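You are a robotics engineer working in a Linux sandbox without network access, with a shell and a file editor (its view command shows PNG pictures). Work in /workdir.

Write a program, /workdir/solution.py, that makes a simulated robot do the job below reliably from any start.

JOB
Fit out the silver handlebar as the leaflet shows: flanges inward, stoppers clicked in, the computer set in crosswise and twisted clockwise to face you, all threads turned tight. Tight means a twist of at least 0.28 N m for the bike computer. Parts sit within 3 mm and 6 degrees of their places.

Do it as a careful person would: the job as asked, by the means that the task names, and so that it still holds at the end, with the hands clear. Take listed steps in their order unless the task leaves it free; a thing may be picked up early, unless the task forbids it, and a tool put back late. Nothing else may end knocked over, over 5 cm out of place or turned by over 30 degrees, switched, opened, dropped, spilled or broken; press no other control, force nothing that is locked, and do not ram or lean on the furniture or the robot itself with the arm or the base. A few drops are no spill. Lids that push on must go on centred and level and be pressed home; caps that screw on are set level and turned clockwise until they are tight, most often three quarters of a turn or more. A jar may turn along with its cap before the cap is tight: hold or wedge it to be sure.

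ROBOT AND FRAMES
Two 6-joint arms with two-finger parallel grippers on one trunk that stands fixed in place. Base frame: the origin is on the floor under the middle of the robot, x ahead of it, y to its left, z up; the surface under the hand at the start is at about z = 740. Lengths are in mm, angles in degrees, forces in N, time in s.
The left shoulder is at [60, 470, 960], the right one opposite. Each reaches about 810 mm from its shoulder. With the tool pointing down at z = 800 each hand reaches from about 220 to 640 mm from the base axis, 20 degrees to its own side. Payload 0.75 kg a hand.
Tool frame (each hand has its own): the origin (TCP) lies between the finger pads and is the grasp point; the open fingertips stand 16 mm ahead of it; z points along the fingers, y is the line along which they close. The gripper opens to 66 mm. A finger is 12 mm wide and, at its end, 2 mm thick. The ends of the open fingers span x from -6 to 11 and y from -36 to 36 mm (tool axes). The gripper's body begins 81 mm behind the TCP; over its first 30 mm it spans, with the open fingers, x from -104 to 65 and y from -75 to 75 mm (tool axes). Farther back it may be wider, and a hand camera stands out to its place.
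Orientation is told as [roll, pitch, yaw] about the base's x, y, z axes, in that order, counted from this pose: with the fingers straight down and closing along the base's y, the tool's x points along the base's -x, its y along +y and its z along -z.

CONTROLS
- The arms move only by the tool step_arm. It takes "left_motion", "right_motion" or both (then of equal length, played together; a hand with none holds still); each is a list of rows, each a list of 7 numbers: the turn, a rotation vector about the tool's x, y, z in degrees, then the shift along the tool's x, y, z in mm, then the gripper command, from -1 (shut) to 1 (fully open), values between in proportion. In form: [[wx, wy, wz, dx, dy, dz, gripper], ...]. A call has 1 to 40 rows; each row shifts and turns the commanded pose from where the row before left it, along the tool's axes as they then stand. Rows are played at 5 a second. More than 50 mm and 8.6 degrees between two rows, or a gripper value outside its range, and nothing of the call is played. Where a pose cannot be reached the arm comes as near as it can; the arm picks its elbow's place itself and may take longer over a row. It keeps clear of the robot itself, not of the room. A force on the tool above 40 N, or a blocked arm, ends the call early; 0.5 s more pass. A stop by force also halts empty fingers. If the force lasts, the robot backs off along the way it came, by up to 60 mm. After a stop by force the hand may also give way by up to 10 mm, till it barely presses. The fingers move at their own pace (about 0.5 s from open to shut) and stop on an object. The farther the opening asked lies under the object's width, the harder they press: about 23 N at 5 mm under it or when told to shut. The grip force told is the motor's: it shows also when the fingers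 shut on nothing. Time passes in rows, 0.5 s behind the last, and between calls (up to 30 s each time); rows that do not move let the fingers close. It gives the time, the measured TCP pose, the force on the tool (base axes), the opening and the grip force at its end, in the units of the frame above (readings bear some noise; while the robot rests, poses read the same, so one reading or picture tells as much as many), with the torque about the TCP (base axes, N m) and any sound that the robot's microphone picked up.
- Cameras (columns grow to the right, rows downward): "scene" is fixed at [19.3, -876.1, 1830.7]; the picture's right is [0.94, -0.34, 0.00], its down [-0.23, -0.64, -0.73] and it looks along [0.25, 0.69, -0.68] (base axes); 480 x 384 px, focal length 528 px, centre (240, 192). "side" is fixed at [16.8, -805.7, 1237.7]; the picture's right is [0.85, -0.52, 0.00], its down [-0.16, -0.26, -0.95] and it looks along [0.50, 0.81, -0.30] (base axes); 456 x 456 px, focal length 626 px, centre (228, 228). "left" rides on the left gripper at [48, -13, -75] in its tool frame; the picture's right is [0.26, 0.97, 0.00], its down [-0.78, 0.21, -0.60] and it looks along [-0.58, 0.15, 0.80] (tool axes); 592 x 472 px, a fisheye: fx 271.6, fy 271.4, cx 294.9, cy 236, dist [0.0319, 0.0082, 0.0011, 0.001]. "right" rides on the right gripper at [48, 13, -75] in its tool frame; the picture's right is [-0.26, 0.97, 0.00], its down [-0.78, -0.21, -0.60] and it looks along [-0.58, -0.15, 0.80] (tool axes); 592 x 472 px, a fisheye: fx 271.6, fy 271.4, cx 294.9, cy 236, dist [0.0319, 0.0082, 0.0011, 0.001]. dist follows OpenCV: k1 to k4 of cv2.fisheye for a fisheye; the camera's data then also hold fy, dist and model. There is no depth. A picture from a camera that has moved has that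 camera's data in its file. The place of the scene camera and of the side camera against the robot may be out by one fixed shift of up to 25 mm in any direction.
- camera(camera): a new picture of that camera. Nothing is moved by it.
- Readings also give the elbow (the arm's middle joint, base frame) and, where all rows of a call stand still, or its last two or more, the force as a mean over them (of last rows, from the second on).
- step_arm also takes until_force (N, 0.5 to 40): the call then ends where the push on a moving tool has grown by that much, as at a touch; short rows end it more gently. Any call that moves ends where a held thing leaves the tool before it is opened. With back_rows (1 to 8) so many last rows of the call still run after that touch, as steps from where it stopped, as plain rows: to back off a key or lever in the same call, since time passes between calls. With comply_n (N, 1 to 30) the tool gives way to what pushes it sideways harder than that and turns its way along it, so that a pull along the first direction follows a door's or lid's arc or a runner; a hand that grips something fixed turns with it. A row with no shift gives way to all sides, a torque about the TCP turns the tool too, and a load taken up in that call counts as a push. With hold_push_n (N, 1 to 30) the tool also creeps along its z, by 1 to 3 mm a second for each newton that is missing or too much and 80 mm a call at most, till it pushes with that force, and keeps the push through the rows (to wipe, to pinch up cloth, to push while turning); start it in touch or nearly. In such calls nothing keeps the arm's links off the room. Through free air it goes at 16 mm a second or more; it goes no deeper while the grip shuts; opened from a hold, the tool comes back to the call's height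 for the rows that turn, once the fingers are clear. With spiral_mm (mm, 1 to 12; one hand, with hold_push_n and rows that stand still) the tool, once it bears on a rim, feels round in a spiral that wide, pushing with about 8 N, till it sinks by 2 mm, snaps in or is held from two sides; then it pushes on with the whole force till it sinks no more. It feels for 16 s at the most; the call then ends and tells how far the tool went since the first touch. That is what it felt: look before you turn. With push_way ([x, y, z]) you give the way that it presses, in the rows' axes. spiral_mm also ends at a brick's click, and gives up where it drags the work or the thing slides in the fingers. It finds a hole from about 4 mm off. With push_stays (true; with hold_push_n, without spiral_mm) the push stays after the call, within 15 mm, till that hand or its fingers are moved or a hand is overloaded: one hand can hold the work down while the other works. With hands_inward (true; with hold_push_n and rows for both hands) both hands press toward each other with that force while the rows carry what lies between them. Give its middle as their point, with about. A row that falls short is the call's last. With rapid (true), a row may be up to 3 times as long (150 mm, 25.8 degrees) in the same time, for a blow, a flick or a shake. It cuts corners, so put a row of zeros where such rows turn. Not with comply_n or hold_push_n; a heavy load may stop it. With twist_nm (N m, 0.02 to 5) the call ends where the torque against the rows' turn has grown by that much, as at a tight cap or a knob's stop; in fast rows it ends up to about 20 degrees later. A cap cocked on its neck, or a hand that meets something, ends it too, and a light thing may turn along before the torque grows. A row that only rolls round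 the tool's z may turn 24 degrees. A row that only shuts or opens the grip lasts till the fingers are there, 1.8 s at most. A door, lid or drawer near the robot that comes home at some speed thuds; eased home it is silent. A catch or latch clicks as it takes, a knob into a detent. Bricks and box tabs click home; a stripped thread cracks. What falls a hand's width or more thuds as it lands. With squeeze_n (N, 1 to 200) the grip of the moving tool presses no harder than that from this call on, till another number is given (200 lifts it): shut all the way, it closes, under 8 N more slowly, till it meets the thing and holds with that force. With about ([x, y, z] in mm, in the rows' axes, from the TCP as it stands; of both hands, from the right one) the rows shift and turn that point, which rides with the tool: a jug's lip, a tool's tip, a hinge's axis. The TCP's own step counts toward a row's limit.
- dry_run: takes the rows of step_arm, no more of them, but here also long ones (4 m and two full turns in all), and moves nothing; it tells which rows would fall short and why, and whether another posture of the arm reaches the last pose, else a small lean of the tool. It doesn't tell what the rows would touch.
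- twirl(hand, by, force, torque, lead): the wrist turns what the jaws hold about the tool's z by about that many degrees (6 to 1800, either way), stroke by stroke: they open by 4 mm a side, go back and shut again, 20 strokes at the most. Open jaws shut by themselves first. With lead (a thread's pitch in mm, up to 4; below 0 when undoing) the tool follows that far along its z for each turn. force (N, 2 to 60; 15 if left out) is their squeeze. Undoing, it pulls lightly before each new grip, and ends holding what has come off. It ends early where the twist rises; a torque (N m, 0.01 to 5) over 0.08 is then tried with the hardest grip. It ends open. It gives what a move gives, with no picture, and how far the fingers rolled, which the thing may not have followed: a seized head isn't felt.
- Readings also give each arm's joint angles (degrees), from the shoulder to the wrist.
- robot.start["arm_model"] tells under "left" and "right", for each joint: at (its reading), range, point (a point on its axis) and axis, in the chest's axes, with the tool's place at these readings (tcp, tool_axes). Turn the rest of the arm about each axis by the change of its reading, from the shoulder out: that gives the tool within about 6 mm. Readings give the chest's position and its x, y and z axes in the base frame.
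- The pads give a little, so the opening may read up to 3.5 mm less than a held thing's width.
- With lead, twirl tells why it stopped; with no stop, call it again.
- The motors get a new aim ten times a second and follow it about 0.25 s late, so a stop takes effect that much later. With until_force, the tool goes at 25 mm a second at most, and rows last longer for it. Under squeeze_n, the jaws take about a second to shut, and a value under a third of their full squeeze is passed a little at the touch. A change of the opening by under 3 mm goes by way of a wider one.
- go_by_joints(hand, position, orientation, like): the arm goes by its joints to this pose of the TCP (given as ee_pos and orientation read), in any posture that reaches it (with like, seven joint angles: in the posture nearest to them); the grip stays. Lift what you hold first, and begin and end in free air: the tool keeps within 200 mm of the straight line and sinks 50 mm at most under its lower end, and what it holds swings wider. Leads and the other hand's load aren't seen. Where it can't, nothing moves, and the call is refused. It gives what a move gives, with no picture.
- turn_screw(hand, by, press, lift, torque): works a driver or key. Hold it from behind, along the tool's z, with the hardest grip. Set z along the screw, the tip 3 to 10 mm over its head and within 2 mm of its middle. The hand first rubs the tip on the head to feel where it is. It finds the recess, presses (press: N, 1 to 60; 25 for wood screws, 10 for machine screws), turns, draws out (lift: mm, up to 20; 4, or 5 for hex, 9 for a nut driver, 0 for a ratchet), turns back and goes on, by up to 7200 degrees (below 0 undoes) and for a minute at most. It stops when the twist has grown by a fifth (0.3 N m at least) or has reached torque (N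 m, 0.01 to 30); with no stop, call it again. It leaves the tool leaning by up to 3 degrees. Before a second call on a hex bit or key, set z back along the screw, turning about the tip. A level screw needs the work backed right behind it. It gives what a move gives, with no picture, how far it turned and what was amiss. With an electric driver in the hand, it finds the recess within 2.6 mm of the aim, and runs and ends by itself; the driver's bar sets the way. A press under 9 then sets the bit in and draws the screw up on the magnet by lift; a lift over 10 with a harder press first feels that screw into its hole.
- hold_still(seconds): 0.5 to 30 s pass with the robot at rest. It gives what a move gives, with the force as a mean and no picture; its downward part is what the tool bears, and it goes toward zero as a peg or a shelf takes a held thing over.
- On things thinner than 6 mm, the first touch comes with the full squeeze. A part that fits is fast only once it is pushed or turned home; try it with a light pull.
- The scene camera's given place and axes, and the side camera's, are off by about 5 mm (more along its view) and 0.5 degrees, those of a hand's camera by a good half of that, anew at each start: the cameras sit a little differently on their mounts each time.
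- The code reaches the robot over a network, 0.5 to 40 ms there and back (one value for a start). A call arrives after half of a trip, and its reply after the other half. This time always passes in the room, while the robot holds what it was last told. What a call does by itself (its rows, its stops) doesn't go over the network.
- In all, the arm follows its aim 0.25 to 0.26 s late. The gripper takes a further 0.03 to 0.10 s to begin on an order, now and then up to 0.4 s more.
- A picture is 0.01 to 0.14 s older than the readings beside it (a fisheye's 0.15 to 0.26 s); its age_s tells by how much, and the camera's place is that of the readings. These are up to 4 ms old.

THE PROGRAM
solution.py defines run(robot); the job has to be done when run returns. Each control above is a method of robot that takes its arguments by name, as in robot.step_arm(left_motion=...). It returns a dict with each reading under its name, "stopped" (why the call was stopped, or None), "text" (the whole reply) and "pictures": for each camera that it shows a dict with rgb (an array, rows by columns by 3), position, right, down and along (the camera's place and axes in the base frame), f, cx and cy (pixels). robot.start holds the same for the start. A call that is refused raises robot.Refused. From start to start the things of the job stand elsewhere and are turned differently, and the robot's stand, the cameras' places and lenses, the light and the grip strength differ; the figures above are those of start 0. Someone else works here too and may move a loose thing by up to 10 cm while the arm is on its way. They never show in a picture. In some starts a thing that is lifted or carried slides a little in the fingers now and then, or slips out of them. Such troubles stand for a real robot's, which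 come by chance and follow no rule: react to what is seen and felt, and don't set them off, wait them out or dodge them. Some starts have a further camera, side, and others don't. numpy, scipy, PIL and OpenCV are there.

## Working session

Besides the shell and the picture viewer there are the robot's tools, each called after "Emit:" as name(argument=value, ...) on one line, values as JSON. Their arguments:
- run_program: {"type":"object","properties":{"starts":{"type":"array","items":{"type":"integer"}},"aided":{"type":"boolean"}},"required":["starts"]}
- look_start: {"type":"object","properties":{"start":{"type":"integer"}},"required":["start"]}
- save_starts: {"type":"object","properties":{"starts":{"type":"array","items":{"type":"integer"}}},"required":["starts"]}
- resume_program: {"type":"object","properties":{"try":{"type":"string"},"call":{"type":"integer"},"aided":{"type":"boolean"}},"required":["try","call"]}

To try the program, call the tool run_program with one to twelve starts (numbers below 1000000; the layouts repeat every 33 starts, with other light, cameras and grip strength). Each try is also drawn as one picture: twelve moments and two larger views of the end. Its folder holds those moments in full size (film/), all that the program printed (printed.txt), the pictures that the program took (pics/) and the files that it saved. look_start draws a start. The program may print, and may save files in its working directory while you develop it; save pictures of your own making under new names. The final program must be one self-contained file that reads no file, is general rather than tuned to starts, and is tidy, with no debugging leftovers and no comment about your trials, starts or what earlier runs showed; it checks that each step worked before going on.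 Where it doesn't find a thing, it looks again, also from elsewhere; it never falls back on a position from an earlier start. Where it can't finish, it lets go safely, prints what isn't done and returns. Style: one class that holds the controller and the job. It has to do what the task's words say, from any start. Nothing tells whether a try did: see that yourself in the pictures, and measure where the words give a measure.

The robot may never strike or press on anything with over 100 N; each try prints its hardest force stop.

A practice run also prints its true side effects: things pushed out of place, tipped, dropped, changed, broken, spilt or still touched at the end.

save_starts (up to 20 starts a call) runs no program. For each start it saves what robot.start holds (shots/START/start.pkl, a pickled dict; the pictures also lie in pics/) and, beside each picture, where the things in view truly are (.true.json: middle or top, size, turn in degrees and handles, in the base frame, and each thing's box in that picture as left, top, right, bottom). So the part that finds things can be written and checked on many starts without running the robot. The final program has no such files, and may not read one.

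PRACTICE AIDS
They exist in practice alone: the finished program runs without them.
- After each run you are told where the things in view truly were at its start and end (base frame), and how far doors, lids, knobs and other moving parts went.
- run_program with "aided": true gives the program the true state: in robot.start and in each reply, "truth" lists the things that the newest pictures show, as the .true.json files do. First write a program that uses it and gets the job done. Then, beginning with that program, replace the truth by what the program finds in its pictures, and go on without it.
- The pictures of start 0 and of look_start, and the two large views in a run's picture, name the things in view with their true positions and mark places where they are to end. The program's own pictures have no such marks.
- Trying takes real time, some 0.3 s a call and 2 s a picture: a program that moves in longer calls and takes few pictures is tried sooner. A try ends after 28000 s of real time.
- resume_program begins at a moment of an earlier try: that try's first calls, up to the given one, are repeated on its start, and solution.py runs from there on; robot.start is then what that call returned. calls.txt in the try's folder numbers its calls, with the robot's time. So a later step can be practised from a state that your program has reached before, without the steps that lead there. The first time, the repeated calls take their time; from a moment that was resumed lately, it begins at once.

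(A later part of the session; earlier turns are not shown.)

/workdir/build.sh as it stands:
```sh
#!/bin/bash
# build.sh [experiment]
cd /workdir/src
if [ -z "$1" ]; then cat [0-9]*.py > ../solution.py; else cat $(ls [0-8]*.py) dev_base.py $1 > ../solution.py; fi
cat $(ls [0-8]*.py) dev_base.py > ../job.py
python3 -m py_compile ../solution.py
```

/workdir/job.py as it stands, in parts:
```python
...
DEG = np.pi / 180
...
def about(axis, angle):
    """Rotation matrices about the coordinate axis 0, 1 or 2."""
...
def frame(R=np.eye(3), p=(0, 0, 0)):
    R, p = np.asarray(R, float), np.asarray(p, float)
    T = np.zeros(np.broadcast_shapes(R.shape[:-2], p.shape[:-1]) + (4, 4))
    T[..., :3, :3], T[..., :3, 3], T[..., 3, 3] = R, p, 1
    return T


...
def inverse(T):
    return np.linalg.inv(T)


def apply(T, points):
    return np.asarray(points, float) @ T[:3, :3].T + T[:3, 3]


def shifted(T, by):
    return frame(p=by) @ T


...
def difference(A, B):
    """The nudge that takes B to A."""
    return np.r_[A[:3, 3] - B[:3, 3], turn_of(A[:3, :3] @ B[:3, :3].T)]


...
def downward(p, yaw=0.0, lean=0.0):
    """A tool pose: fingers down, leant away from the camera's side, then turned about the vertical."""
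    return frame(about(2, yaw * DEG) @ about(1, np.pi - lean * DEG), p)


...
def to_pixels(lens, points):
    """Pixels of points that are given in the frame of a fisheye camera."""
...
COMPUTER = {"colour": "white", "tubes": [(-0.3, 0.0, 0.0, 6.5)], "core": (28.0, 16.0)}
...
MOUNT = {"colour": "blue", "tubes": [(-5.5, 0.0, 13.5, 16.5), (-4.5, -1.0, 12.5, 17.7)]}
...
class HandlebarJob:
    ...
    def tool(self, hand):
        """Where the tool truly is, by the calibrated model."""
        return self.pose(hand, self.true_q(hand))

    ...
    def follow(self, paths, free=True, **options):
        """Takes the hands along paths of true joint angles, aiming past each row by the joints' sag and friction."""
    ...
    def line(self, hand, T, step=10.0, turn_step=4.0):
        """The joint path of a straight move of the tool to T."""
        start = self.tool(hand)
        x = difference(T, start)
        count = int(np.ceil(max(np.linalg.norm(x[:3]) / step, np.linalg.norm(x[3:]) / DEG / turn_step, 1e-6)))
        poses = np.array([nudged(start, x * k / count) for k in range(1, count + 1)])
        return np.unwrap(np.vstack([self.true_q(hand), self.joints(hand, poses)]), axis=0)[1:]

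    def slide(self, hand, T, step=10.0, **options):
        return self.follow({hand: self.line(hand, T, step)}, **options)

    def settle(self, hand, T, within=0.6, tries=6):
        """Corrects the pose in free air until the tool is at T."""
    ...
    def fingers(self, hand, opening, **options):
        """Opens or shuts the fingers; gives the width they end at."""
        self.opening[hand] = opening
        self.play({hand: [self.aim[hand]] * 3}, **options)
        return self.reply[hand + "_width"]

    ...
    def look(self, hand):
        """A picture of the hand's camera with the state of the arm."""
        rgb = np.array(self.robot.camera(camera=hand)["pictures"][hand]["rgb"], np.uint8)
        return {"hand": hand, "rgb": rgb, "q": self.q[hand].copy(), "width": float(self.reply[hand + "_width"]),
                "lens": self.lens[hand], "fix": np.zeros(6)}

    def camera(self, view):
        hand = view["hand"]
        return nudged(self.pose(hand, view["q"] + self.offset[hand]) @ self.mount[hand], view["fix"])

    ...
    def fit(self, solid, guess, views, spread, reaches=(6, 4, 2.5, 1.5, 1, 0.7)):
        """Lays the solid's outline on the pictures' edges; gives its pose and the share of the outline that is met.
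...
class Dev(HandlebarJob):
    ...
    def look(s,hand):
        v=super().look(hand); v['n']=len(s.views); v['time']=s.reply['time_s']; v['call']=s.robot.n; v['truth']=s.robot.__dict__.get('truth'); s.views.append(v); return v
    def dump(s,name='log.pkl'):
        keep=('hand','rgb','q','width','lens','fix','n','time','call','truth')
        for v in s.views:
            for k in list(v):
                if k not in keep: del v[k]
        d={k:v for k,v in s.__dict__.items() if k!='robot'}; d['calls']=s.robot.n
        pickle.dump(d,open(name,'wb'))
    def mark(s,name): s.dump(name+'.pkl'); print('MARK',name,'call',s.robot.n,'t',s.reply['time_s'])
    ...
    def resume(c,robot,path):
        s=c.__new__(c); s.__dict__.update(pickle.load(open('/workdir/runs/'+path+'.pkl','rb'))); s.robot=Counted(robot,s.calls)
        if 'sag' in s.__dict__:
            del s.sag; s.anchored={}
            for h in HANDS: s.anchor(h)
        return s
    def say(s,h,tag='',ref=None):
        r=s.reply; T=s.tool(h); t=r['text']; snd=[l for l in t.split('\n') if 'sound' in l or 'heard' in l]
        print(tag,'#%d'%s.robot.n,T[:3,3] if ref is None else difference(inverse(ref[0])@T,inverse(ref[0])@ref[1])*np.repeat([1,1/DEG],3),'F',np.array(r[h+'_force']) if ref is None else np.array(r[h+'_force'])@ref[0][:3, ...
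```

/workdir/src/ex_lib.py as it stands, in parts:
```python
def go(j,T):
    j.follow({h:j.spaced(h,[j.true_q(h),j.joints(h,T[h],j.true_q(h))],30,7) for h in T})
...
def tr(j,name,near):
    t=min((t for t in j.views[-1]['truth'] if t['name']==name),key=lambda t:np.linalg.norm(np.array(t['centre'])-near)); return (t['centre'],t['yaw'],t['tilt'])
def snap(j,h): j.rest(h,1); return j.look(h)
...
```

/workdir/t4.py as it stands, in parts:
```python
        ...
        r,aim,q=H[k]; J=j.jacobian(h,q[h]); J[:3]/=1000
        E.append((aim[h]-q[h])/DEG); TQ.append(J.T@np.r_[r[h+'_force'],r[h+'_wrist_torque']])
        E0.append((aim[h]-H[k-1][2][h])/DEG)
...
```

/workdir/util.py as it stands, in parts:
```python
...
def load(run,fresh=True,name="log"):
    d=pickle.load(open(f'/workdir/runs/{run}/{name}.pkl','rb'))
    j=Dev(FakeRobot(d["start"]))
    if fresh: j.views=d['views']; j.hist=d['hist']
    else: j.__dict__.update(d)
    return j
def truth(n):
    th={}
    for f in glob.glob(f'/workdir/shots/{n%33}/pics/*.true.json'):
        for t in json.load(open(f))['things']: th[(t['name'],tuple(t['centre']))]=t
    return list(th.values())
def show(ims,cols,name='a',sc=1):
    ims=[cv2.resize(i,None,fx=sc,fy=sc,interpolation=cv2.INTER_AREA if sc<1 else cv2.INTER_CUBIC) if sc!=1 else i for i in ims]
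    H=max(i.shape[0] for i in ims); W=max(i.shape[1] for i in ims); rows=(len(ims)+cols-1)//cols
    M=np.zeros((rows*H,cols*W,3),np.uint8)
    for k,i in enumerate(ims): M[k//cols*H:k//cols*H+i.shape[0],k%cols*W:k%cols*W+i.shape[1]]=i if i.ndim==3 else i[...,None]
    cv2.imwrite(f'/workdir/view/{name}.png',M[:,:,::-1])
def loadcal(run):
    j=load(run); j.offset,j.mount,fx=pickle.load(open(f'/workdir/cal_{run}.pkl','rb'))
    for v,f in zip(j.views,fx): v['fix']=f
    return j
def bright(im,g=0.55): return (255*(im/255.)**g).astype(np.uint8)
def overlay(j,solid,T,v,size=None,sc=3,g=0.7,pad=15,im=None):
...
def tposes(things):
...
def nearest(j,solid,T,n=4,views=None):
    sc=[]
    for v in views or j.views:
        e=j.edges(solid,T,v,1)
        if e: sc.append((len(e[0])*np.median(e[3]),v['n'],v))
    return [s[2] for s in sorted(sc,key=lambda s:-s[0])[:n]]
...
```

```bash
cd /workdir; cat src/dev_base.py src/ex_lib.py src/e2.py src/e3.py; cat util.py
```

```text
import pickle, time, os
np.set_printoptions(precision=2,suppress=True,linewidth=200)
class Counted:
    def __init__(s,robot,n=0): s.r=robot; s.n=n; s.start=robot.start; s.Refused=getattr(robot,'Refused',Exception)
    def __getattr__(s,name):
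        f=getattr(s.r,name)
        def g(**k):
            s.n+=1; r=f(**k)
            if 'truth' in r: s.truth=r['truth']
            return r
        return g
class Dev(HandlebarJob):
    def __init__(s,robot):
        s.hist=[]; s.views=[]; s.t0=time.time()
        super().__init__(Counted(robot)); s.start={k:v for k,v in robot.start.items()}
    def take(s,reply):
        super().take(reply)
        s.hist.append(({k:v for k,v in reply.items() if k not in('pictures','truth')},{h:s.aim[h].copy() for h in HANDS},{h:s.q[h].copy() for h in HANDS}))
        if reply['stopped']: print('  STOPPED',s.robot.n,reply['stopped'][:150])
    def look(s,hand):
        v=super().look(hand); v['n']=len(s.views); v['time']=s.reply['time_s']; v['call']=s.robot.n; v['truth']=s.robot.__dict__.get('truth'); s.views.append(v); return v
    def dump(s,name='log.pkl'):
        keep=('hand','rgb','q','width','lens','fix','n','time','call','truth')
        for v in s.views:
            for k in list(v):
                if k not in keep: del v[k]
        d={k:v for k,v in s.__dict__.items() if k!='robot'}; d['calls']=s.robot.n
        pickle.dump(d,open(name,'wb'))
    def mark(s,name): s.dump(name+'.pkl'); print('MARK',name,'call',s.robot.n,'t',s.reply['time_s'])
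    @classmethod
    def resume(c,robot,path):
        s=c.__new__(c); s.__dict__.update(pickle.load(open('/workdir/runs/'+path+'.pkl','rb'))); s.robot=Counted(robot,s.calls)
        if 'sag' in s.__dict__:
            del s.sag; s.anchored={}
            for h in HANDS: s.anchor(h)
        return s
    def say(s,h,tag='',ref=None):
        r=s.reply; T=s.tool(h); t=r['text']; snd=[l for l in t.split('\n') if 'sound' in l or 'heard' in l]
        print(tag,'#%d'%s.robot.n,T[:3,3] if ref is None else difference(inverse(ref[0])@T,inverse(ref[0])@ref[1])*np.repeat([1,1/DEG],3),'F',np.array(r[h+'_force']) if ref is None else np.array(r[h+'_force'])@ref[0][:3,:3],'w',r[h+'_width'],*snd)
def go(j,T):
    j.follow({h:j.spaced(h,[j.true_q(h),j.joints(h,T[h],j.true_q(h))],30,7) for h in T})
def level(T,flip=1): return axis_frame(T[:3,3],flip*T[:3,2],EZ)
def tr(j,name,near):
    t=min((t for t in j.views[-1]['truth'] if t['name']==name),key=lambda t:np.linalg.norm(np.array(t['centre'])-near)); return (t['centre'],t['yaw'],t['tilt'])
def snap(j,h): j.rest(h,1); return j.look(h)
def pick(j,h,solid,C,along=0,name=''):
    V=[]; go(j,{h:shifted(holding(C,along),[0,0,170])})
    for up,ro in ((70,-25),(70,10),(30,0)):
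        go(j,{h:shifted(holding(C,along,ro),[0,0,up])}); V.append(snap(j,h))
        C,sh=j.fit(solid,C,V,[5,5,5,5,5,.1]); C=level(C)
    print(name,C[:3,3],C[:3,2],sh,tr(j,name,C[:3,3]))
    G=holding(C,along); j.opening[h]=46
    j.slide(h,shifted(G,[0,0,18])); j.slide(h,G,5); j.settle(h,G,1,3); j.say(h,'at',(C,G))
    j.fingers(h,0); j.say(h,'shut',(C,G)); I=inverse(j.tool(h))@C
    j.slide(h,shifted(G,[0,0,40])); go(j,{h:shifted(G,[0,0,170])}); v=snap(j,h)
    F,sh=j.fit(solid,j.tool(h)@I,[v],[2,2,2,5,5,.1]); F=inverse(j.tool(h))@F; print('inhand',I[:3,3],I[:3,2],'->',F[:3,3],F[:3,2],sh)
    return F
def thread(j,h,B,I,front,to,name):
    at=lambda s: B@frame(p=[0,0,s])@inverse(I); ref=(B,at(0))
    go(j,{h:shifted(at(-front-18),[0,0,70])}); j.slide(h,at(-front-18)); j.slide(h,at(-front-6),3); j.say(h,'pre',ref); j.look(h)
    j.slide(h,at(-front+12),3,free=False); j.say(h,'try',ref); j.look(h)
    s=(inverse(B)@j.tool(h)@I)[2,3]
    if s<-front+4:
        j.slide(h,at(-front-4),3,free=False)
        j.play({h:[j.aim[h]]*3},hold_push_n=6,spiral_mm=4,push_way=list(I[:3,2])); j.say(h,'spiral',ref); j.look(h); j.anchor(h)
    home(j,h,B,I,to,name)
def home(j,h,B,I,to,name):
    ref=(B,B@inverse(I)); T0=j.tool(h); s0=(inverse(B)@T0@I)[2,3]
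    for s in list(np.arange(to+8,s0+3,-25)[::-1])+[to+20]:
        st=j.slide(h,shifted(T0,(s-s0)*B[:3,2]),5,free=False); j.say(h,'s=%d'%s,ref)
        if st: break
    j.look(h); print(tr(j,name,j.tool(h)[:3,3]))
    j.slide(h,shifted(j.tool(h),-.5*B[:3,2]),free=False); j.fingers(h,42); j.say(h,'open',ref)
    j.slide(h,shifted(j.tool(h),[0,0,70])); snap(j,h); print(tr(j,name,j.tool(h)[:3,3]))
def run(robot):
    j=Dev(robot)
    try: body(j)
    finally: j.dump()
def go(j,T):
    j.follow({h:j.spaced(h,[j.true_q(h),j.joints(h,T[h])],30,7) for h in T})
def body(j):
    S=[((330,300,1040),0,0),((400,170,990),0,-15),((420,200,1000),60,0),((430,400,950),90,0),((430,420,930),90,30),((330,380,900),30,10),((330,200,940),0,25),((320,230,930),-60,0),((380,250,980),-100,-15),((280,160,960),0,-10)]
    for p,yaw,lean in S:
        go(j,{h:downward([p[0],SIDE[h]*p[1],p[2]],-SIDE[h]*yaw,lean) for h in HANDS})
        j.play({h:[j.aim[h]] for h in HANDS})
        for h in HANDS: j.look(h)
    print(j.calibrate(j.views),j.offset['right']/DEG,j.offset['left']/DEG)
    go(j,{h:downward([300,SIDE[h]*470,1000],0,0) for h in HANDS})
    j.mark('cal')
    h='right'; rng=np.random.default_rng(1)
    for T in (downward([330,-300,900],90,0),downward([465,-500,950],-90,0),downward([400,-100,950],60,20)):
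        go(j,{h:T})
        for k in range(3):
            G=shifted(T,rng.normal(size=3)*[10,3,1][k]); out=[]
            for i in range(6):
                j.slide(h,G); d=difference(j.tool(h),G); out.append('%.2f/%.2f'%(np.linalg.norm(d[:3]),np.linalg.norm(d[3:])/DEG))
            print(*out)
    print(j.reply['text'])
exec(open('/workdir/src/ex_lib.py').read())
def run(robot):
    j=Dev.resume(robot,'007_start13/cal')
    try: body(j)
    finally: j.dump()
def body(j):
    h='right'; B=axis_frame([462.5,-475.3,862],[.106,1,0],EZ); az=85*DEG; y=-np.array([np.cos(az),np.sin(az),0])
    C=axis_frame([274,-160,762],-EZ,y); V=[]; j.opening[h]=60
    go(j,{h:shifted(j.tool(h),[0,0,50])}); go(j,{h:shifted(holding(C,0,0,90),[0,0,200])})
    for up,pi in ((70,90),(70,50),(30,45)):
        go(j,{h:shifted(holding(C,0,0,pi),[0,0,up])}); V.append(snap(j,h))
        C,sh=j.fit(STOPPER,C,V,[5,5,5,1,1,.1]); C=axis_frame(C[:3,3],-EZ,y); print(C[:3,3],sh)
    G=holding(C,0,0,45,6); j.opening[h]=46
    j.slide(h,shifted(G,[0,0,18])); j.slide(h,G,5); j.settle(h,G,1,3); j.say(h,'at',(C,G)); j.look(h)
    assert j.fingers(h,0)>20; j.say(h,'shut',(C,G)); I=inverse(j.tool(h))@C
    j.slide(h,shifted(G,[0,0,40])); go(j,{h:shifted(G,[0,0,200])}); v=snap(j,h)
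    F,sh=j.fit(STOPPER,j.tool(h)@I,[v],[2,2,2,5,5,.1]); F=inverse(j.tool(h))@F; print('inhand',I[:3,3],I[:3,2],'->',F[:3,3],F[:3,2],sh)
    j.I=I=F; j.mark('s')
    at=lambda s: B@frame(p=[0,0,s])@inverse(I); ref=(B,at(0))
    go(j,{h:shifted(at(-45),[0,0,70])}); j.slide(h,at(-42)); j.slide(h,at(-29),3); j.say(h,'pre',ref); j.look(h)
    j.mark('spre')
    j.slide(h,at(-10),3,free=False); j.say(h,'try',ref); j.look(h)
    s=(inverse(B)@j.tool(h)@I)[2,3]
    if s<-19:
        j.slide(h,at(-27),3,free=False)
        j.play({h:[j.aim[h]]*3},hold_push_n=6,spiral_mm=4,push_way=list(I[:3,2])); j.say(h,'spiral',ref); j.look(h); j.anchor(h)
    T0=j.tool(h); s0=(inverse(B)@T0@I)[2,3]
    for s in (0,10,20):
        j.slide(h,shifted(T0,(s-s0)*B[:3,2]),5,free=False); j.say(h,'s=%d'%s,ref); j.look(h); print(tr(j,'bar end stopper',B[:3,3]))
    j.slide(h,shifted(j.tool(h),-.5*B[:3,2]),free=False); j.fingers(h,44); j.say(h,'open',ref)
    j.slide(h,shifted(j.tool(h),-30*B[:3,2]+[0,0,10])); j.fingers(h,0); j.look(h); print(tr(j,'bar end stopper',B[:3,3]))
    j.mark('sin')
    P=holding(B,-8,0,45,14.5); ref=(B,P)
    j.slide(h,shifted(P,-18*B[:3,2]))
    for s in (-5,5,15,25,35,45,55):
        j.slide(h,shifted(P,s*B[:3,2]),4,free=False); j.say(h,'push %d'%s,ref); j.look(h); print(tr(j,'bar end stopper',B[:3,3]),[k for k in j.reply if 'soun' in k or 'hear' in k])
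    j.slide(h,shifted(P,-30*B[:3,2]),free=False); snap(j,h); print(tr(j,'bar end stopper',B[:3,3]))
import os; os.environ.setdefault('OMP_NUM_THREADS','1'); os.environ.setdefault('OPENBLAS_NUM_THREADS','1')
from job import *
import re, glob, json, sys
class FakeRobot:
    def __init__(s,start): s.start=start
def load(run,fresh=True,name="log"):
    d=pickle.load(open(f'/workdir/runs/{run}/{name}.pkl','rb'))
    j=Dev(FakeRobot(d["start"]))
    if fresh: j.views=d['views']; j.hist=d['hist']
    else: j.__dict__.update(d)
    return j
def truth(n):
    th={}
    for f in glob.glob(f'/workdir/shots/{n%33}/pics/*.true.json'):
        for t in json.load(open(f))['things']: th[(t['name'],tuple(t['centre']))]=t
    return list(th.values())
def show(ims,cols,name='a',sc=1):
    ims=[cv2.resize(i,None,fx=sc,fy=sc,interpolation=cv2.INTER_AREA if sc<1 else cv2.INTER_CUBIC) if sc!=1 else i for i in ims]
    H=max(i.shape[0] for i in ims); W=max(i.shape[1] for i in ims); rows=(len(ims)+cols-1)//cols
    M=np.zeros((rows*H,cols*W,3),np.uint8)
    for k,i in enumerate(ims): M[k//cols*H:k//cols*H+i.shape[0],k%cols*W:k%cols*W+i.shape[1]]=i if i.ndim==3 else i[...,None]
    cv2.imwrite(f'/workdir/view/{name}.png',M[:,:,::-1])
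def loadcal(run):
    j=load(run); j.offset,j.mount,fx=pickle.load(open(f'/workdir/cal_{run}.pkl','rb'))
    for v,f in zip(j.views,fx): v['fix']=f
    return j
def bright(im,g=0.55): return (255*(im/255.)**g).astype(np.uint8)
def overlay(j,solid,T,v,size=None,sc=3,g=0.7,pad=15,im=None):
    L=inverse(j.camera(v))@T; P,N=outline(solid,inverse(L)[:3,3]); px=to_pixels(v['lens'],apply(L,P))
    lo=np.maximum(px.min(0)-pad,0).astype(int); hi=np.minimum(px.max(0)+pad,[591,471]).astype(int)
    if (hi-lo).min()<8: return None
    if size: sc=size/(hi-lo).max()
    im=cv2.resize((bright(v['rgb'],g) if im is None else im)[lo[1]:hi[1],lo[0]:hi[0]],None,fx=sc,fy=sc,interpolation=cv2.INTER_CUBIC)
    for p in (px-lo+.5)*sc-.5: cv2.circle(im,(int(p[0]*8),int(p[1]*8)),8,(0,255,0),-1,cv2.LINE_AA,3)
    cv2.putText(im,str(v.get('n','')),(2,12),0,.45,(255,255,0),1)
    return im
def load5(run):
    import geo0
    V,X=geo0.load(run); j=loadcal('006_start13'); j.views=[]
    for n,p in enumerate(V):
        j.views.append({'hand':p['h'],'rgb':np.array(p['rgb']),'width':66.,'lens':j.lens['left'],'pose':frame(p['R'],p['C']),'n':n})
    j.camera=lambda v:v['pose']
    return j
def tposes(things):
    out=[]
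    for t in things:
        c=np.array(t['centre'],float); y=t['yaw']*DEG
        if abs(c[1])>560: continue
        ax=np.array([-np.sin(y),np.cos(y),0])
        if t['name']=='lock collar': out.append(('collar',COLLAR,axis_frame(c,ax,EZ)))
        if t['name']=='flanged grip': out.append(('grip',GRIP,axis_frame(c,ax,EZ)))
        if t['name']=='bar end stopper': out.append(('stopper',STOPPER,axis_frame(c+[0,0,10.5],-EZ,EY)))
        if t['name']=='bike computer': out.append(('computer',COMPUTER,frame(about(2,y+np.pi/2),c+[0,0,10])))
    return out
def nearest(j,solid,T,n=4,views=None):
    sc=[]
    for v in views or j.views:
        e=j.edges(solid,T,v,1)
        if e: sc.append((len(e[0])*np.median(e[3]),v['n'],v))
    return [s[2] for s in sorted(sc,key=lambda s:-s[0])[:n]]
def shapefit(make,p,groups,its=5,spread=(5,5,5,10,10,.1),prior=1.):
    # groups: list of [j,T,views]; joint Gauss-Newton over shape and poses
    p=np.array(p,float); p0=p.copy()
    for it in range(its):
        S=make(p); n=len(p); H=np.zeros((n+6*len(groups),)*2); g=np.zeros(len(H)); H[:n,:n]=np.eye(n)/prior**2; g[:n]=(p0-p)/prior**2; rs=[]
        for gi,G in enumerate(groups):
            j,T,V=G; T,sh=j.fit(S,T,V,spread,(2.5,1.5,1,.7,.7)); G[1]=T
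            idx=np.r_[:n,n+6*gi:n+6*gi+6]; H[idx[n:],idx[n:]]+=(np.array(spread)*np.repeat([1,DEG],3))**-2.
            for v in V:
                e=j.edges(S,T,v,1)
                if not e: continue
                P,N,off,sc,con=e; eye=(inverse(T)@j.camera(v))[:3,3]; Js=[]
                for k in range(n):
                    P2,N2=outline(make(p+.1*np.eye(n)[k]),eye); d=np.linalg.norm(P[:,None]-P2[None],axis=2); b=d.argmin(1)
                    Js.append(((P2[b]-P)*N).sum(1)/.1*(d.min(1)<.3))
                J=np.c_[np.array(Js).T,N,np.cross(P,N)]; noise=.4/sc+.05; w=np.clip(con/.15,0,1)**2/(1+(off/1.5/noise)**2)**2/(4*noise**2)
                H[np.ix_(idx,idx)]+=J.T@(J*w[:,None]); g[idx]+=J.T@(w*off); rs+=list(np.abs(off*sc)[con>.1])
        x=np.linalg.solve(H,g); p=p+x[:n]
        for gi,G in enumerate(groups): G[1]=G[1]@nudged(np.eye(4),x[n+6*gi:n+6*gi+6])
    print(p,'+-',np.sqrt(np.diag(np.linalg.inv(H)))[:n],'median px',np.median(rs))
    return p
```

View /workdir/start0/pics/000_scene.png

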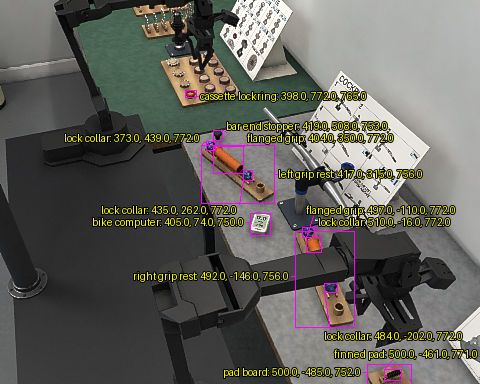

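```bash
cd /workdir; cat survey.txt | head -80; python3 -c "
import pickle
m=pickle.load(open('mounts.pkl','rb')); print(m)
"; ls runs/014_start13 runs/014_start13/film; cat shots/13/pics/000_scene.true.json | head -c 2500
```

```text
== 0 ['scene', 'right', 'left', 'side'] [356.7, 463.1, 1073.3] [394.6, -471.2, 1034.1] scene [  19.3 -876.1 1830.7] [60.0, 470.0, 0.0]
    bar end stopper (383.0, -91.0, 753.0) -2.0 0 [30.0, 30.0, 27.0]
    bar end stopper (419.0, 508.0, 753.0) -96.0 0 [30.0, 30.0, 27.0]
    bike computer (405.0, 74.0, 750.0) -35.0 0 [46.0, 70.0, 20.0]
    flanged grip (404.0, 350.0, 772.0) 15.0 90 [38.0, 38.0, 114.0]
    flanged grip (497.0, -110.0, 772.0) -12.0 90 [38.0, 38.0, 114.0]
    left grip rest (417.0, 315.0, 756.0) -71.0 0 [300.0, 60.0, 33.0]
    lock collar (373.0, 439.0, 772.0) -162.0 90 [30.0, 30.0, 9.0]
    lock collar (435.0, 262.0, 772.0) 19.0 90 [30.0, 30.0, 9.0]
    lock collar (484.0, -202.0, 772.0) -8.0 90 [30.0, 30.0, 9.0]
    lock collar (510.0, -16.0, 772.0) 171.0 90 [30.0, 30.0, 9.0]
    right grip rest (492.0, -146.0, 756.0) -98.0 0 [300.0, 60.0, 33.0]
== 1 ['scene', 'right', 'left', 'side'] [390.1, 279.0, 1073.4] [284.3, -47.6, 1056.4] scene [ 460.5 -608.5 1585.8] [60.0, 470.0, 0.0]
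    bar end stopper (421.0, -50.0, 761.0) 97.0 0 [30.0, 30.0, 27.0]
    bar end stopper (443.0, -168.0, 753.0) 27.0 0 [30.0, 30.0, 27.0]
    bike computer (281.0, 91.0, 750.0) -152.0 0 [46.0, 70.0, 20.0]
    flanged grip (314.0, -205.0, 772.0) -6.0 90 [38.0, 38.0, 114.0]
    flanged grip (397.0, 282.0, 772.0) 2.0 90 [38.0, 38.0, 114.0]
    handlebar leaflet (660.0, -94.0, 873.0) -98.0 0 [420.0, 193.0, 265.0]
    left grip rest (402.0, 245.0, 756.0) -83.0 0 [300.0, 60.0, 33.0]
    lock collar (312.0, -299.0, 772.0) -1.0 90 [30.0, 30.0, 9.0]
    lock collar (316.0, -111.0, 772.0) 177.0 90 [30.0, 30.0, 9.0]
    lock collar (386.0, 376.0, 772.0) -175.0 90 [30.0, 30.0, 9.0]
    lock collar (408.0, 189.0, 772.0) 7.0 90 [30.0, 30.0, 9.0]
    right grip rest (313.0, -242.0, 756.0) -91.0 0 [300.0, 60.0, 33.0]
== 2 ['scene', 'right', 'left', 'side'] [346.5, 68.1, 1035.2] [339.5, -244.7, 1096.8] scene [ 227.9  627.8 1448.6] [60.0, 470.0, 0.0]
    bar end stopper (307.0, 67.0, 753.0) -142.0 0 [30.0, 30.0, 27.0]
    bar end stopper (492.0, -253.0, 753.0) -50.0 0 [30.0, 30.0, 27.0]
    bike computer (311.0, -312.0, 750.0) 15.0 0 [46.0, 70.0, 20.0]
    flanged grip (400.0, -303.0, 772.0) -4.0 90 [38.0, 38.0, 114.0]
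    flanged grip (422.0, 159.0, 772.0) 16.0 90 [38.0, 38.0, 114.0]
    handlebar leaflet (670.0, 3.0, 873.0) -95.0 0 [420.0, 193.0, 265.0]
    left grip rest (435.0, 124.0, 756.0) -69.0 0 [300.0, 60.0, 33.0]
    lock collar (389.0, 247.0, 772.0) -161.0 90 [30.0, 30.0, 9.0]
    lock collar (400.0, -396.0, 772.0) 0.0 90 [30.0, 30.0, 9.0]
    lock collar (400.0, -208.0, 772.0) 179.0 90 [30.0, 30.0, 9.0]
    lock collar (455.0, 71.0, 772.0) 21.0 90 [30.0, 30.0, 9.0]
    right grip rest (400.0, -340.0, 756.0) -90.0 0 [300.0, 60.0, 33.0]
== 3 ['scene', 'right', 'left', 'side'] [335.8, 473.7, 1145.9] [394.8, -469.6, 1034.2] scene [ 162.  -495.6 1727.1] [60.0, 470.0, 0.0]
    bar end stopper (318.0, 387.0, 753.0) -63.0 0 [30.0, 30.0, 27.0]
    bar end stopper (362.0, -248.0, 752.0) -51.0 68 [30.0, 30.0, 27.0]
    bike computer (325.0, 115.0, 750.0) -138.0 0 [46.0, 70.0, 20.0]
    flanged grip (380.0, -113.0, 772.0) -168.0 90 [38.0, 38.0, 114.0]
    flanged grip (423.0, 380.0, 772.0) -5.0 90 [38.0, 38.0, 114.0]
    left grip rest (423.0, 343.0, 756.0) -91.0 0 [300.0, 60.0, 33.0]
    lock collar (361.0, -21.0, 772.0) -172.0 90 [30.0, 30.0, 9.0]
    lock collar (399.0, -205.0, 772.0) -168.0 90 [30.0, 30.0, 9.0]
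    lock collar (422.0, 286.0, 772.0) -1.0 90 [30.0, 30.0, 9.0]
    lock collar (425.0, 474.0, 772.0) 178.0 90 [30.0, 30.0, 9.0]
    right grip rest (387.0, -149.0, 756.0) -78.0 0 [300.0, 60.0, 33.0]
== 4 ['scene', 'right', 'left', 'side'] [367.7, 198.3, 1036.6] [269.1, -106.3, 1065.1] scene [ 559.5 -503.5 1636.2] [60.0, 470.0, 0.0]
    bar end stopper (299.0, -188.0, 753.0) -150.0 0 [30.0, 30.0, 27.0]
    bar end stopper (338.0, -93.0, 753.0) 48.0 0 [30.0, 30.0, 27.0]
    bike computer (476.0, -179.0, 750.0) -172.0 0 [46.0, 70.0, 20.0]
    flanged grip (400.0, -153.0, 772.0) -4.0 90 [38.0, 38.0, 114.0]
    flanged grip (406.0, 301.0, 772.0) -12.0 90 [38.0, 38.0, 114.0]
    left grip rest (401.0, 264.0, 756.0) -97.0 0 [300.0, 60.0, 33.0]
    lock collar (394.0, 208.0, 772.0) -8.0 90 [30.0, 30.0, 9.0]
    lock collar (400.0, -246.0, 772.0) 0.0 90 [30.0, 30.0, 9.0]
    lock collar (400.0, -58.0, 772.0) 179.0 90 [30.0, 30.0, 9.0]
    lock collar (418.0, 395.0, 772.0) 171.0 90 [30.0, 30.0, 9.0]
    right grip rest (400.0, -190.0, 756.0) -90.0 0 [300.0, 60.0, 33.0]
== 5 ['scene', 'right', 'left', 'side'] [316.7, 274.8, 1116.1] [280.4, -69.7, 1088.6] scene [-264.4  374.8 1897.6] [60.0, 470.0, 0.0]
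    bar end stopper (328.0, -410.0, 753.0) -127.0 0 [30.0, 30.0, 27.0]
    bar end stopper (455.0, 160.0, 753.0) 94.0 0 [30.0, 30.0, 27.0]
    bike computer (313.0, 84.0, 750.0) -105.0 0 [46.0, 70.0, 20.0]
    flanged grip (379.0, -145.0, 772.0) 20.0 90 [38.0, 38.0, 114.0]
    flanged grip (400.0, 247.0, 772.0) -4.0 90 [38.0, 38.0, 114.0]
    left grip rest (400.0, 210.0, 756.0) -90.0 0 [300.0, 60.0, 33.0]
    lock collar (340.0, -58.0, 772.0) -157.0 90 [30.0, 30.0, 9.0]
    lock collar (400.0, 154.0, 772.0) 0.0 90 [30.0, 30.0, 9.0]
    lock collar (400.0, 342.0, 772.0) 179.0 90 [30.0, 30.0, 9.0]
    lock collar (417.0, -230.0, 772.0) 24.0 90 [30.0, 30.0, 9.0]
    right grip rest (394.0, -179.0, 756.0) -66.0 0 [300.0, 60.0, 33.0]
== 6 ['scene', 'right', 'left', 'side'] [417.3, 333.8, 1072.2] [282.6, -56.7, 1096.9] scene [ 310.6 -695.7 1488.5] [60.0, 470.0, 0.0]
    bar end stopper (274.0, -368.0, 753.0) 48.0 0 [30.0, 30.0, 27.0]
    bar end stopper (346.0, 400.0, 753.0) -138.0 0 [30.0, 30.0, 27.0]
    bike computer (305.0, -89.0, 750.0) 146.0 0 [46.0, 70.0, 20.0]
    flanged grip (340.0, 242.0, 772.0) -10.0 90 [38.0, 38.0, 114.0]
    flanged grip (408.0, -207.0, 772.0) -1.0 90 [38.0, 38.0, 114.0]
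{0: (670, 85), 3: (620, 85), 4: (620, 35), 7: (620, 35), 14: (620, 35), 23: (620, 35), 26: (620, 35), 29: (620, 35), 12: (670, -65), 18: (670, -65), 11: (670, -115), 22: (670, -115), 5: (620, -15), 19: (620, -15), 20: (620, -15), 21: (620, -15), 25: (620, -15), 27: (620, -15), 32: (620, -15), 8: (620, -65), 9: (620, -65), 16: (620, -65), 2: (620, -115), 31: (620, -115), 1: (570, -15), 6: (570, -15), 10: (570, -15), 15: (570, -15), 17: (570, -15), 28: (570, -15), 30: (570, -15), 13: (570, -115), 24: (570, -115)}
runs/014_start13:
calls.txt
film
film.png
log.pkl
pics
printed.txt
s.pkl
sin.pkl
solution.py
spre.pkl

runs/014_start13/film:
00_33s.png
01_49s.png
02_55s.png
03_60s.png
04_67s.png
05_77s.png
06_94s.png
07_100s.png
08_106s.png
09_112s.png
10_120s.png
11_121s.png
{"time_s": 0.0, "things": [{"name": "lock collar", "centre": [271.0, 202.0, 772.0], "size": [30.0, 30.0, 9.0], "yaw": -174.0, "tilt": 90, "foot_top_z": [757.0, 787.0], "box": [197, 160, 207, 169]}, {"name": "lock collar", "centre": [295.0, 15.0, 772.0], "size": [30.0, 30.0, 9.0], "yaw": 7.0, "tilt": 90, "foot_top_z": [757.0, 787.0], "box": [207, 195, 219, 206]}, {"name": "flanged grip", "centre": [283.0, 108.0, 772.0], "size": [38.0, 38.0, 114.0], "yaw": 3.0, "tilt": 90, "foot_top_z": [753.0, 791.0], "box": [198, 166, 216, 197]}, {"name": "lock collar", "centre": [345.0, -232.0, 772.0], "size": [30.0, 30.0, 9.0], "yaw": 175.0, "tilt": 90, "foot_top_z": [757.0, 787.0], "box": [233, 254, 246, 265]}, {"name": "lock collar", "centre": [334.0, -419.0, 772.0], "size": [30.0, 30.0, 9.0], "yaw": -4.0, "tilt": 90, "foot_top_z": [757.0, 787.0], "box": [234, 315, 249, 328]}, {"name": "flanged grip", "centre": [340.0, -326.0, 772.0], "size": [38.0, 38.0, 114.0], "yaw": -8.0, "tilt": 90, "foot_top_z": [753.0, 791.0], "box":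 [231, 265, 248, 313]}, {"name": "bar end stopper", "centre": [428.0, 297.0, 753.0], "size": [30.0, 30.0, 27.0], "yaw": 151.0, "tilt": 0, "foot_top_z": [740.0, 767.0], "box": [246, 147, 256, 157]}, {"name": "bar end stopper", "centre": [275.0, -159.0, 753.0], "size": [30.0, 30.0, 27.0], "yaw": -27.0, "tilt": 0, "foot_top_z": [740.0, 767.0], "box": [202, 240, 214, 254]}, {"name": "bike computer", "centre": [446.0, -284.0, 750.0], "size": [46.0, 70.0, 20.0], "yaw": 22.0, "tilt": 0, "foot_top_z": [740.0, 760.0], "box": [270, 266, 300, 293]}, {"name": "left grip rest", "centre": [288.0, 71.0, 756.0], "size": [300.0, 60.0, 33.0], "yaw": -83.0, "tilt": 0, "foot_top_z": [740.0, 773.0], "box": [192, 167, 230, 231]}, {"name": "right grip rest", "centre": [337.0, -363.0, 756.0], "size": [300.0, 60.0, 33.0], "yaw": -94.0, "tilt": 0, "foot_top_z": [740.0, 773.0], "box": [226, 261, 258, 370]}]}
```

```bash
cd /workdir; cat > t9.py <<'E'
from util import *
ims=[]
for n in (13,24,0,3):
    j=loadcal(f'006_start{n}')
    for name,S,T in tposes(truth(n)):
        if name!='computer': continue
        V=nearest(j,S,T,3); T2,sh=j.fit(S,T,V,[5,5,5,1,1,5]); print(n,T[:3,3],np.degrees(np.arctan2(T[1,0],T[0,0])),T2[:3,3],sh)
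        for v in V:
            im=bright(v['rgb'],.8).copy(); p=to_pixels(v['lens'],apply(inverse(j.camera(v))@T2,[[40,0,0]]))[0]; cv2.circle(im,tuple(p.astype(int)),3,(255,0,255),-1)
            ims.append(overlay(j,S,T2,v,size=330,im=im,pad=20))
show([i for i in ims if i is not None],4)
E
python3 t9.py
```

```text
13 [ 446. -284.  760.] 112.0 [ 443.19 -284.77  757.14] 1.0
24 [ 322. -132.  760.] -170.00000000000003 [ 323.04 -134.92  757.46] 0.9984568
0 [405.  74. 760.] 55.0 [400.67  73.6  758.54] 1.0
3 [325. 115. 760.] -47.99999999999999 [327.25 116.54 760.4 ] 0.41418418
```

View /workdir/view/a.png

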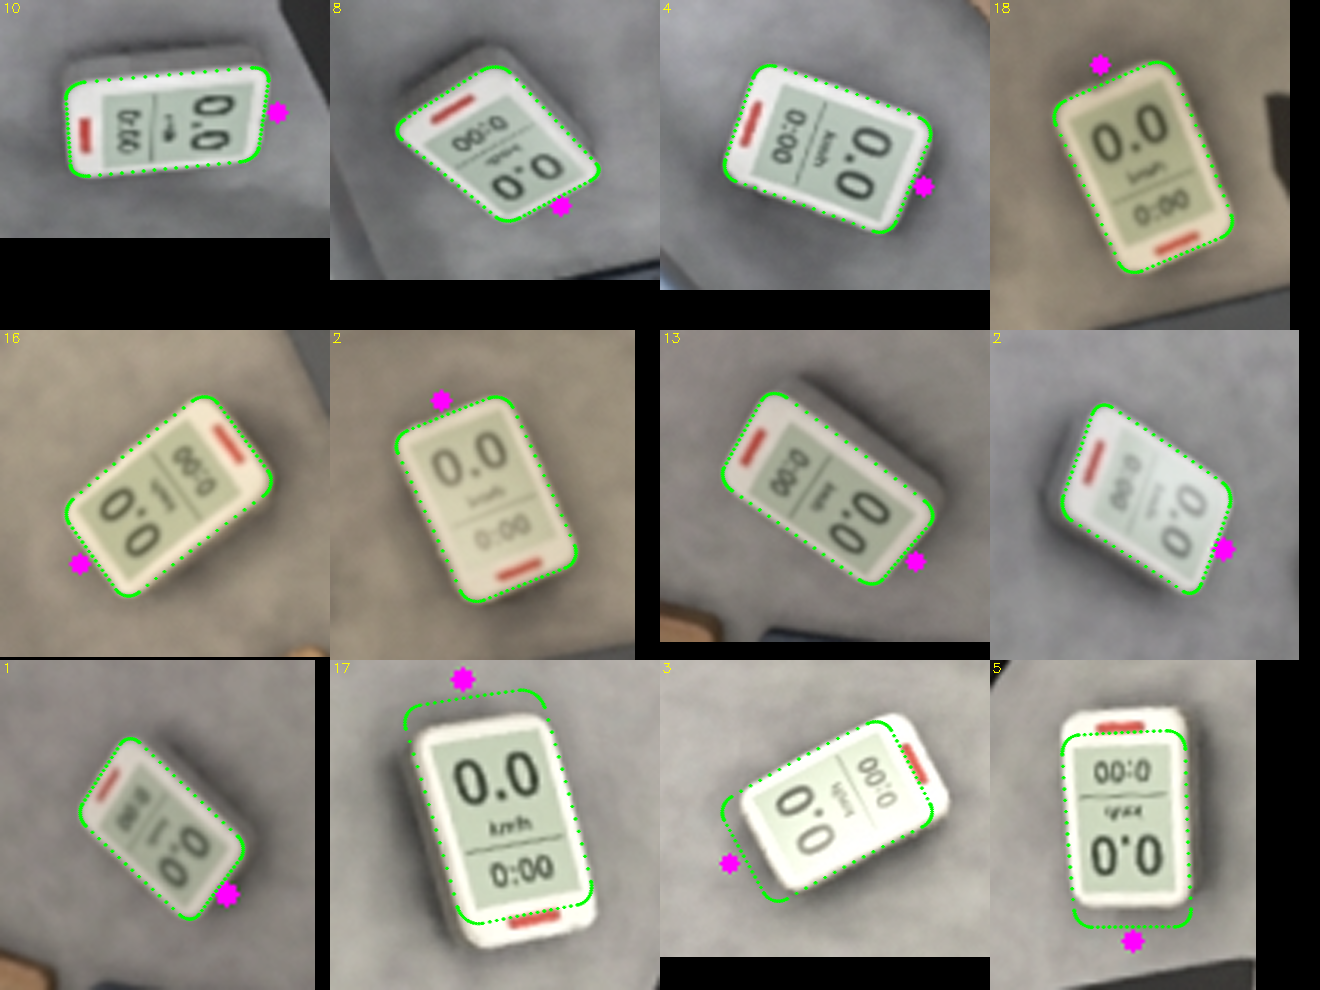

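```bash
cd /workdir; cat > src/e5.py <<'E'
exec(open('/workdir/src/ex_lib.py').read())
def run(robot):
    j=Dev.resume(robot,'007_start13/cal')
    try: body(j)
    finally: j.dump()
def flat(T): return frame(about(2,np.arctan2(T[1,0],T[0,0])),T[:3,3])
def hold(C,lean,x=0,z=-3): return C@downward([x,0,z],0,lean)@frame(p=(-3.5,0,-6))
def body(j):
    h='right'; M=frame(p=[567.5,-117,877]); V=[]
    go(j,{h:downward([400,-300,1050],30,10)})
    for yaw,lean in ((0,30),(70,30),(35,20)):
        go(j,{h:shifted(hold(M@frame(about(2,yaw*DEG)),lean),[0,0,70])}); V.append(snap(j,h))
        M,sh=j.fit(MOUNT,M,V,[5,5,5,1,1,.1]); M=frame(p=M[:3,3]); print('M',M[:3,3],sh)
    C=frame(about(2,112*DEG),[443.2,-284.8,757.5]); V=[]; LEAN=25
    go(j,{h:downward([400,-300,1050],90,10)})
    for up,le in ((130,0),(60,25),(30,25)):
        go(j,{h:shifted(hold(C,le),[0,0,up])}); V.append(snap(j,h))
        C,sh=j.fit(COMPUTER,C,V,[5,5,5,1,1,5]); C=flat(C); print('C',C[:3,3],sh)
    G=hold(C,LEAN); j.slide(h,G,5); j.settle(h,G,1,3); j.say(h,'at',(C,G)); j.look(h)
    print(j.fingers(h,0)); I=inverse(j.tool(h))@C
    j.slide(h,shifted(G,[0,0,40])); go(j,{h:shifted(G,[-10,0,200])}); v=snap(j,h)
    F,sh=j.fit(COMPUTER,j.tool(h)@I,[v],[2,2,2,5,5,5]); F=inverse(j.tool(h))@F; print('inhand',difference(inverse(I)@F,np.eye(4))*np.repeat([1,1/DEG],3),sh); I=F
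    at=lambda z,yaw: M@frame(about(2,yaw*DEG),[0,0,z])@inverse(I)
    go(j,{h:at(80,90)}); j.slide(h,at(40,90)); j.I=I; j.M=M; j.mark('c')
    def rep(tag):
        j.look(h); T=inverse(M)@j.tool(h)@I; e=Rotation.from_matrix(T[:3,:3]).as_euler('xyz',degrees=True); r=j.reply
        print(tag,T[:3,3],e,'F',j.F,'Tq',j.Q,tr(j,'bike computer',M[:3,3]),j.snd)
    def do(T,step=5,ts=4,**o):
        j.follow({h:j.line(h,T,step,ts)},free=False,**o); r=j.reply; j.F=r[h+'_force']; j.Q=r[h+'_wrist_torque']; j.snd=[l for l in r['text'].split('\n') if 'sound' in l or 'heard' in l]
    for z in (25,20,15,10,5,0):
        do(at(z,90),3); rep('z%d'%z)
    for yaw in range(80,-45,-10):
        do(at(0,yaw)); rep('yaw%d'%yaw)
    j.fingers(h,66); rep('open')
    j.slide(h,shifted(j.tool(h),[0,0,50])); snap(j,h); rep('up')
E
./build.sh e5.py
```

```text
(no output)
```

Emit:
resume_program(try="007_start13", call=41, aided=true)

```text
start 13: the program ran to its end; ended at 118 s after 76 calls; force stops 7, the hardest at 53 N; side effects: none; picture: runs/015_start13/film.png
truly, at the start (base frame, mm): lock collar middle [271.0, 202.0, 772.0], turned -174.0 degrees; lock collar middle [295.0, 15.0, 772.0], turned 7.0 degrees; flanged grip middle [283.0, 108.0, 772.0], turned 3.0 degrees; lock collar middle [345.0, -232.0, 772.0], turned 175.0 degrees; lock collar middle [334.0, -419.0, 772.0], turned -4.0 degrees; flanged grip middle [340.0, -326.0, 772.0], turned -8.0 degrees; bar end stopper middle [428.0, 297.0, 753.0], turned 151.0 degrees; bar end stopper middle [275.0, -159.0, 753.0], turned -27.0 degrees; bike computer middle [446.0, -284.0, 750.0], turned 22.0 degrees; left grip rest middle [288.0, 71.0, 756.0], turned -83.0 degrees; right grip rest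 middle [337.0, -363.0, 756.0], turned -94.0 degrees
truly, at the end (base frame, mm): lock collar middle [271.0, 202.0, 772.0], turned -174.0 degrees; lock collar middle [295.0, 15.0, 772.0], turned 7.0 degrees; flanged grip middle [283.0, 108.0, 772.0], turned 3.0 degrees; lock collar middle [345.0, -232.0, 772.0], turned 175.0 degrees; lock collar middle [334.0, -419.0, 772.0], turned -4.0 degrees; flanged grip middle [340.0, -326.0, 772.0], turned -8.0 degrees; bar end stopper middle [428.0, 297.0, 753.0], turned 151.0 degrees; bar end stopper middle [275.0, -159.0, 753.0], turned -27.0 degrees; bike computer middle [446.0, -284.0, 750.0], turned 22.0 degrees; handlebar leaflet middle [667.0, -101.0, 873.0], turned -93.0 degrees; cassette lockring middle [298.0, 572.0, 765.0], turned -90.0 degrees; sprocket spacer middle [450.0, 556.0, 767.0], turned -90.0 degrees; eleven tooth sprocket middle [298.0, 657.0, 766.0], turned -90.0 degrees; sprocket spacer middle [450.0, 628.0, 767.0], turned -90.0 degrees; spacer board middle [370.0, 700.0, 754.0], turned -90.0 degrees; sprocket spacer middle [450.0, 700.0, 767.0], turned -90.0 degrees
12] F [-0.9, 0.1, 0.8] Tq [-0.01, 0.07, 0.01] ([446.0, -284.0, 750.0], 22.0, 0) []
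z15 [-3.95 -3.73  7.8 ] [ 0.2   0.39 90.2 ] F [-1.6, -1.4, 0.3] Tq [-0.03, -0.07, -0.01] ([446.0, -284.0, 750.0], 22.0, 0) []
z10 [-3.97 -3.64  7.89] [ 0.2   0.29 90.21] F [-2.0, -1.6, 0.6] Tq [-0.01, -0.06, 0.01] ([446.0, -284.0, 750.0], 22.0, 0) []
z5 [-3.89 -2.71 -7.85] [ 1.1   0.62 90.24] F [-2.4, -1.6, -0.3] Tq [0.05, -0.01, -0.03] ([446.0, -284.0, 750.0], 22.0, 0) []
z0 [-1.92 -2.07 -6.75] [ 0.73  0.51 90.08] F [-3.8, -3.0, -0.2] Tq [0.06, -0.03, 0.06] ([446.0, -284.0, 750.0], 22.0, 0) []
yaw80 [ -0.76  -3.57 -11.3 ] [ 0.83  0.74 80.19] F [8.8, 5.5, 2.3] Tq [-0.02, 0.06, 0.07] ([446.0, -284.0, 750.0], 22.0, 0) []
yaw70 [ -2.19  -2.68 -11.09] [ 0.83  0.72 70.31] F [9.3, 5.3, 2.1] Tq [-0.02, 0.06, 0.06] ([446.0, -284.0, 750.0], 22.0, 0) []
yaw60 [ -1.37  -3.11 -13.19] [ 0.47  1.25 60.24] F [5.8, 4.2, -0.1] Tq [0.02, -0.03, 0.01] ([446.0, -284.0, 750.0], 22.0, 0) []
yaw50 [ -0.39  -1.01 -13.83] [ 0.41  0.95 50.08] F [8.9, 4.9, 1.4] Tq [-0.03, 0.08, 0.03] ([446.0, -284.0, 750.0], 22.0, 0) []
yaw40 [  0.77  -2.93 -13.31] [ 0.    1.02 40.25] F [3.3, 2.5, -1.0] Tq [0.02, 0.04, 0.04] ([446.0, -284.0, 750.0], 22.0, 0) []
yaw30 [ 1.97 -2.94 -7.31] [-0.08  0.36 30.14] F [-4.2, -3.5, -1.4] Tq [-0.03, 0.06, 0.05] ([446.0, -284.0, 750.0], 22.0, 0) []
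yaw20 [ 0.42 -4.42 -7.43] [-0.62  0.69 20.2 ] F [-6.6, -6.2, -2.9] Tq [0.05, -0.02, 0.06] ([446.0, -284.0, 750.0], 22.0, 0) []
yaw10 [  1.14  -2.1  -10.56] [-0.46  0.62  9.93] F [5.0, 3.6, 1.8] Tq [-0.06, 0.05, 0.03] ([446.0, -284.0, 750.0], 22.0, 0) []
yaw0 [ 0.3  -6.54 -6.55] [-0.81  0.46  0.08] F [-2.8, -3.7, -0.7] Tq [0.03, 0.01, 0.04] ([446.0, -284.0, 750.0], 22.0, 0) []
yaw-10 [ -8.44 -12.95 -16.23] [-0.89  0.58 -9.83] F [4.7, 3.3, -0.2] Tq [0.01, -0.04, 0.06] ([446.0, -284.0, 750.0], 22.0, 0) []
yaw-20 [-16.48 -21.13  -5.39] [ -0.35  -0.15 -19.95] F [-5.1, -4.0, -0.5] Tq [0.05, 0.02, 0.07] ([446.0, -284.0, 750.0], 22.0, 0) []
yaw-30 [-27.07 -31.13 -33.73] [ -2.14   0.34 -30.1 ] F [6.3, 4.7, 0.3] Tq [0.0, 0.05, 0.02] ([446.0, -284.0, 750.0], 22.0, 0) []
yaw-40 [-33.39 -38.43 -25.25] [ -0.91  -0.33 -39.93] F [6.0, 4.6, 0.5] Tq [0.02, -0.07, 0.0] ([446.0, -284.0, 750.0], 22.0, 0) []
open [-34.23 -37.93 -17.4 ] [ -0.35  -0.22 -40.51] F [6.0, 4.6, 0.5] Tq [0.02, -0.07, 0.0] ([446.0, -284.0, 750.0], 22.0, 0) []
up [-46.2  -51.96  16.69] [ -1.46  -0.32 -39.83] F [6.0, 4.6, 0.5] Tq [0.02, -0.07, 0.0] ([446.0, -284.0, 750.0], 22.0, 0) []
```

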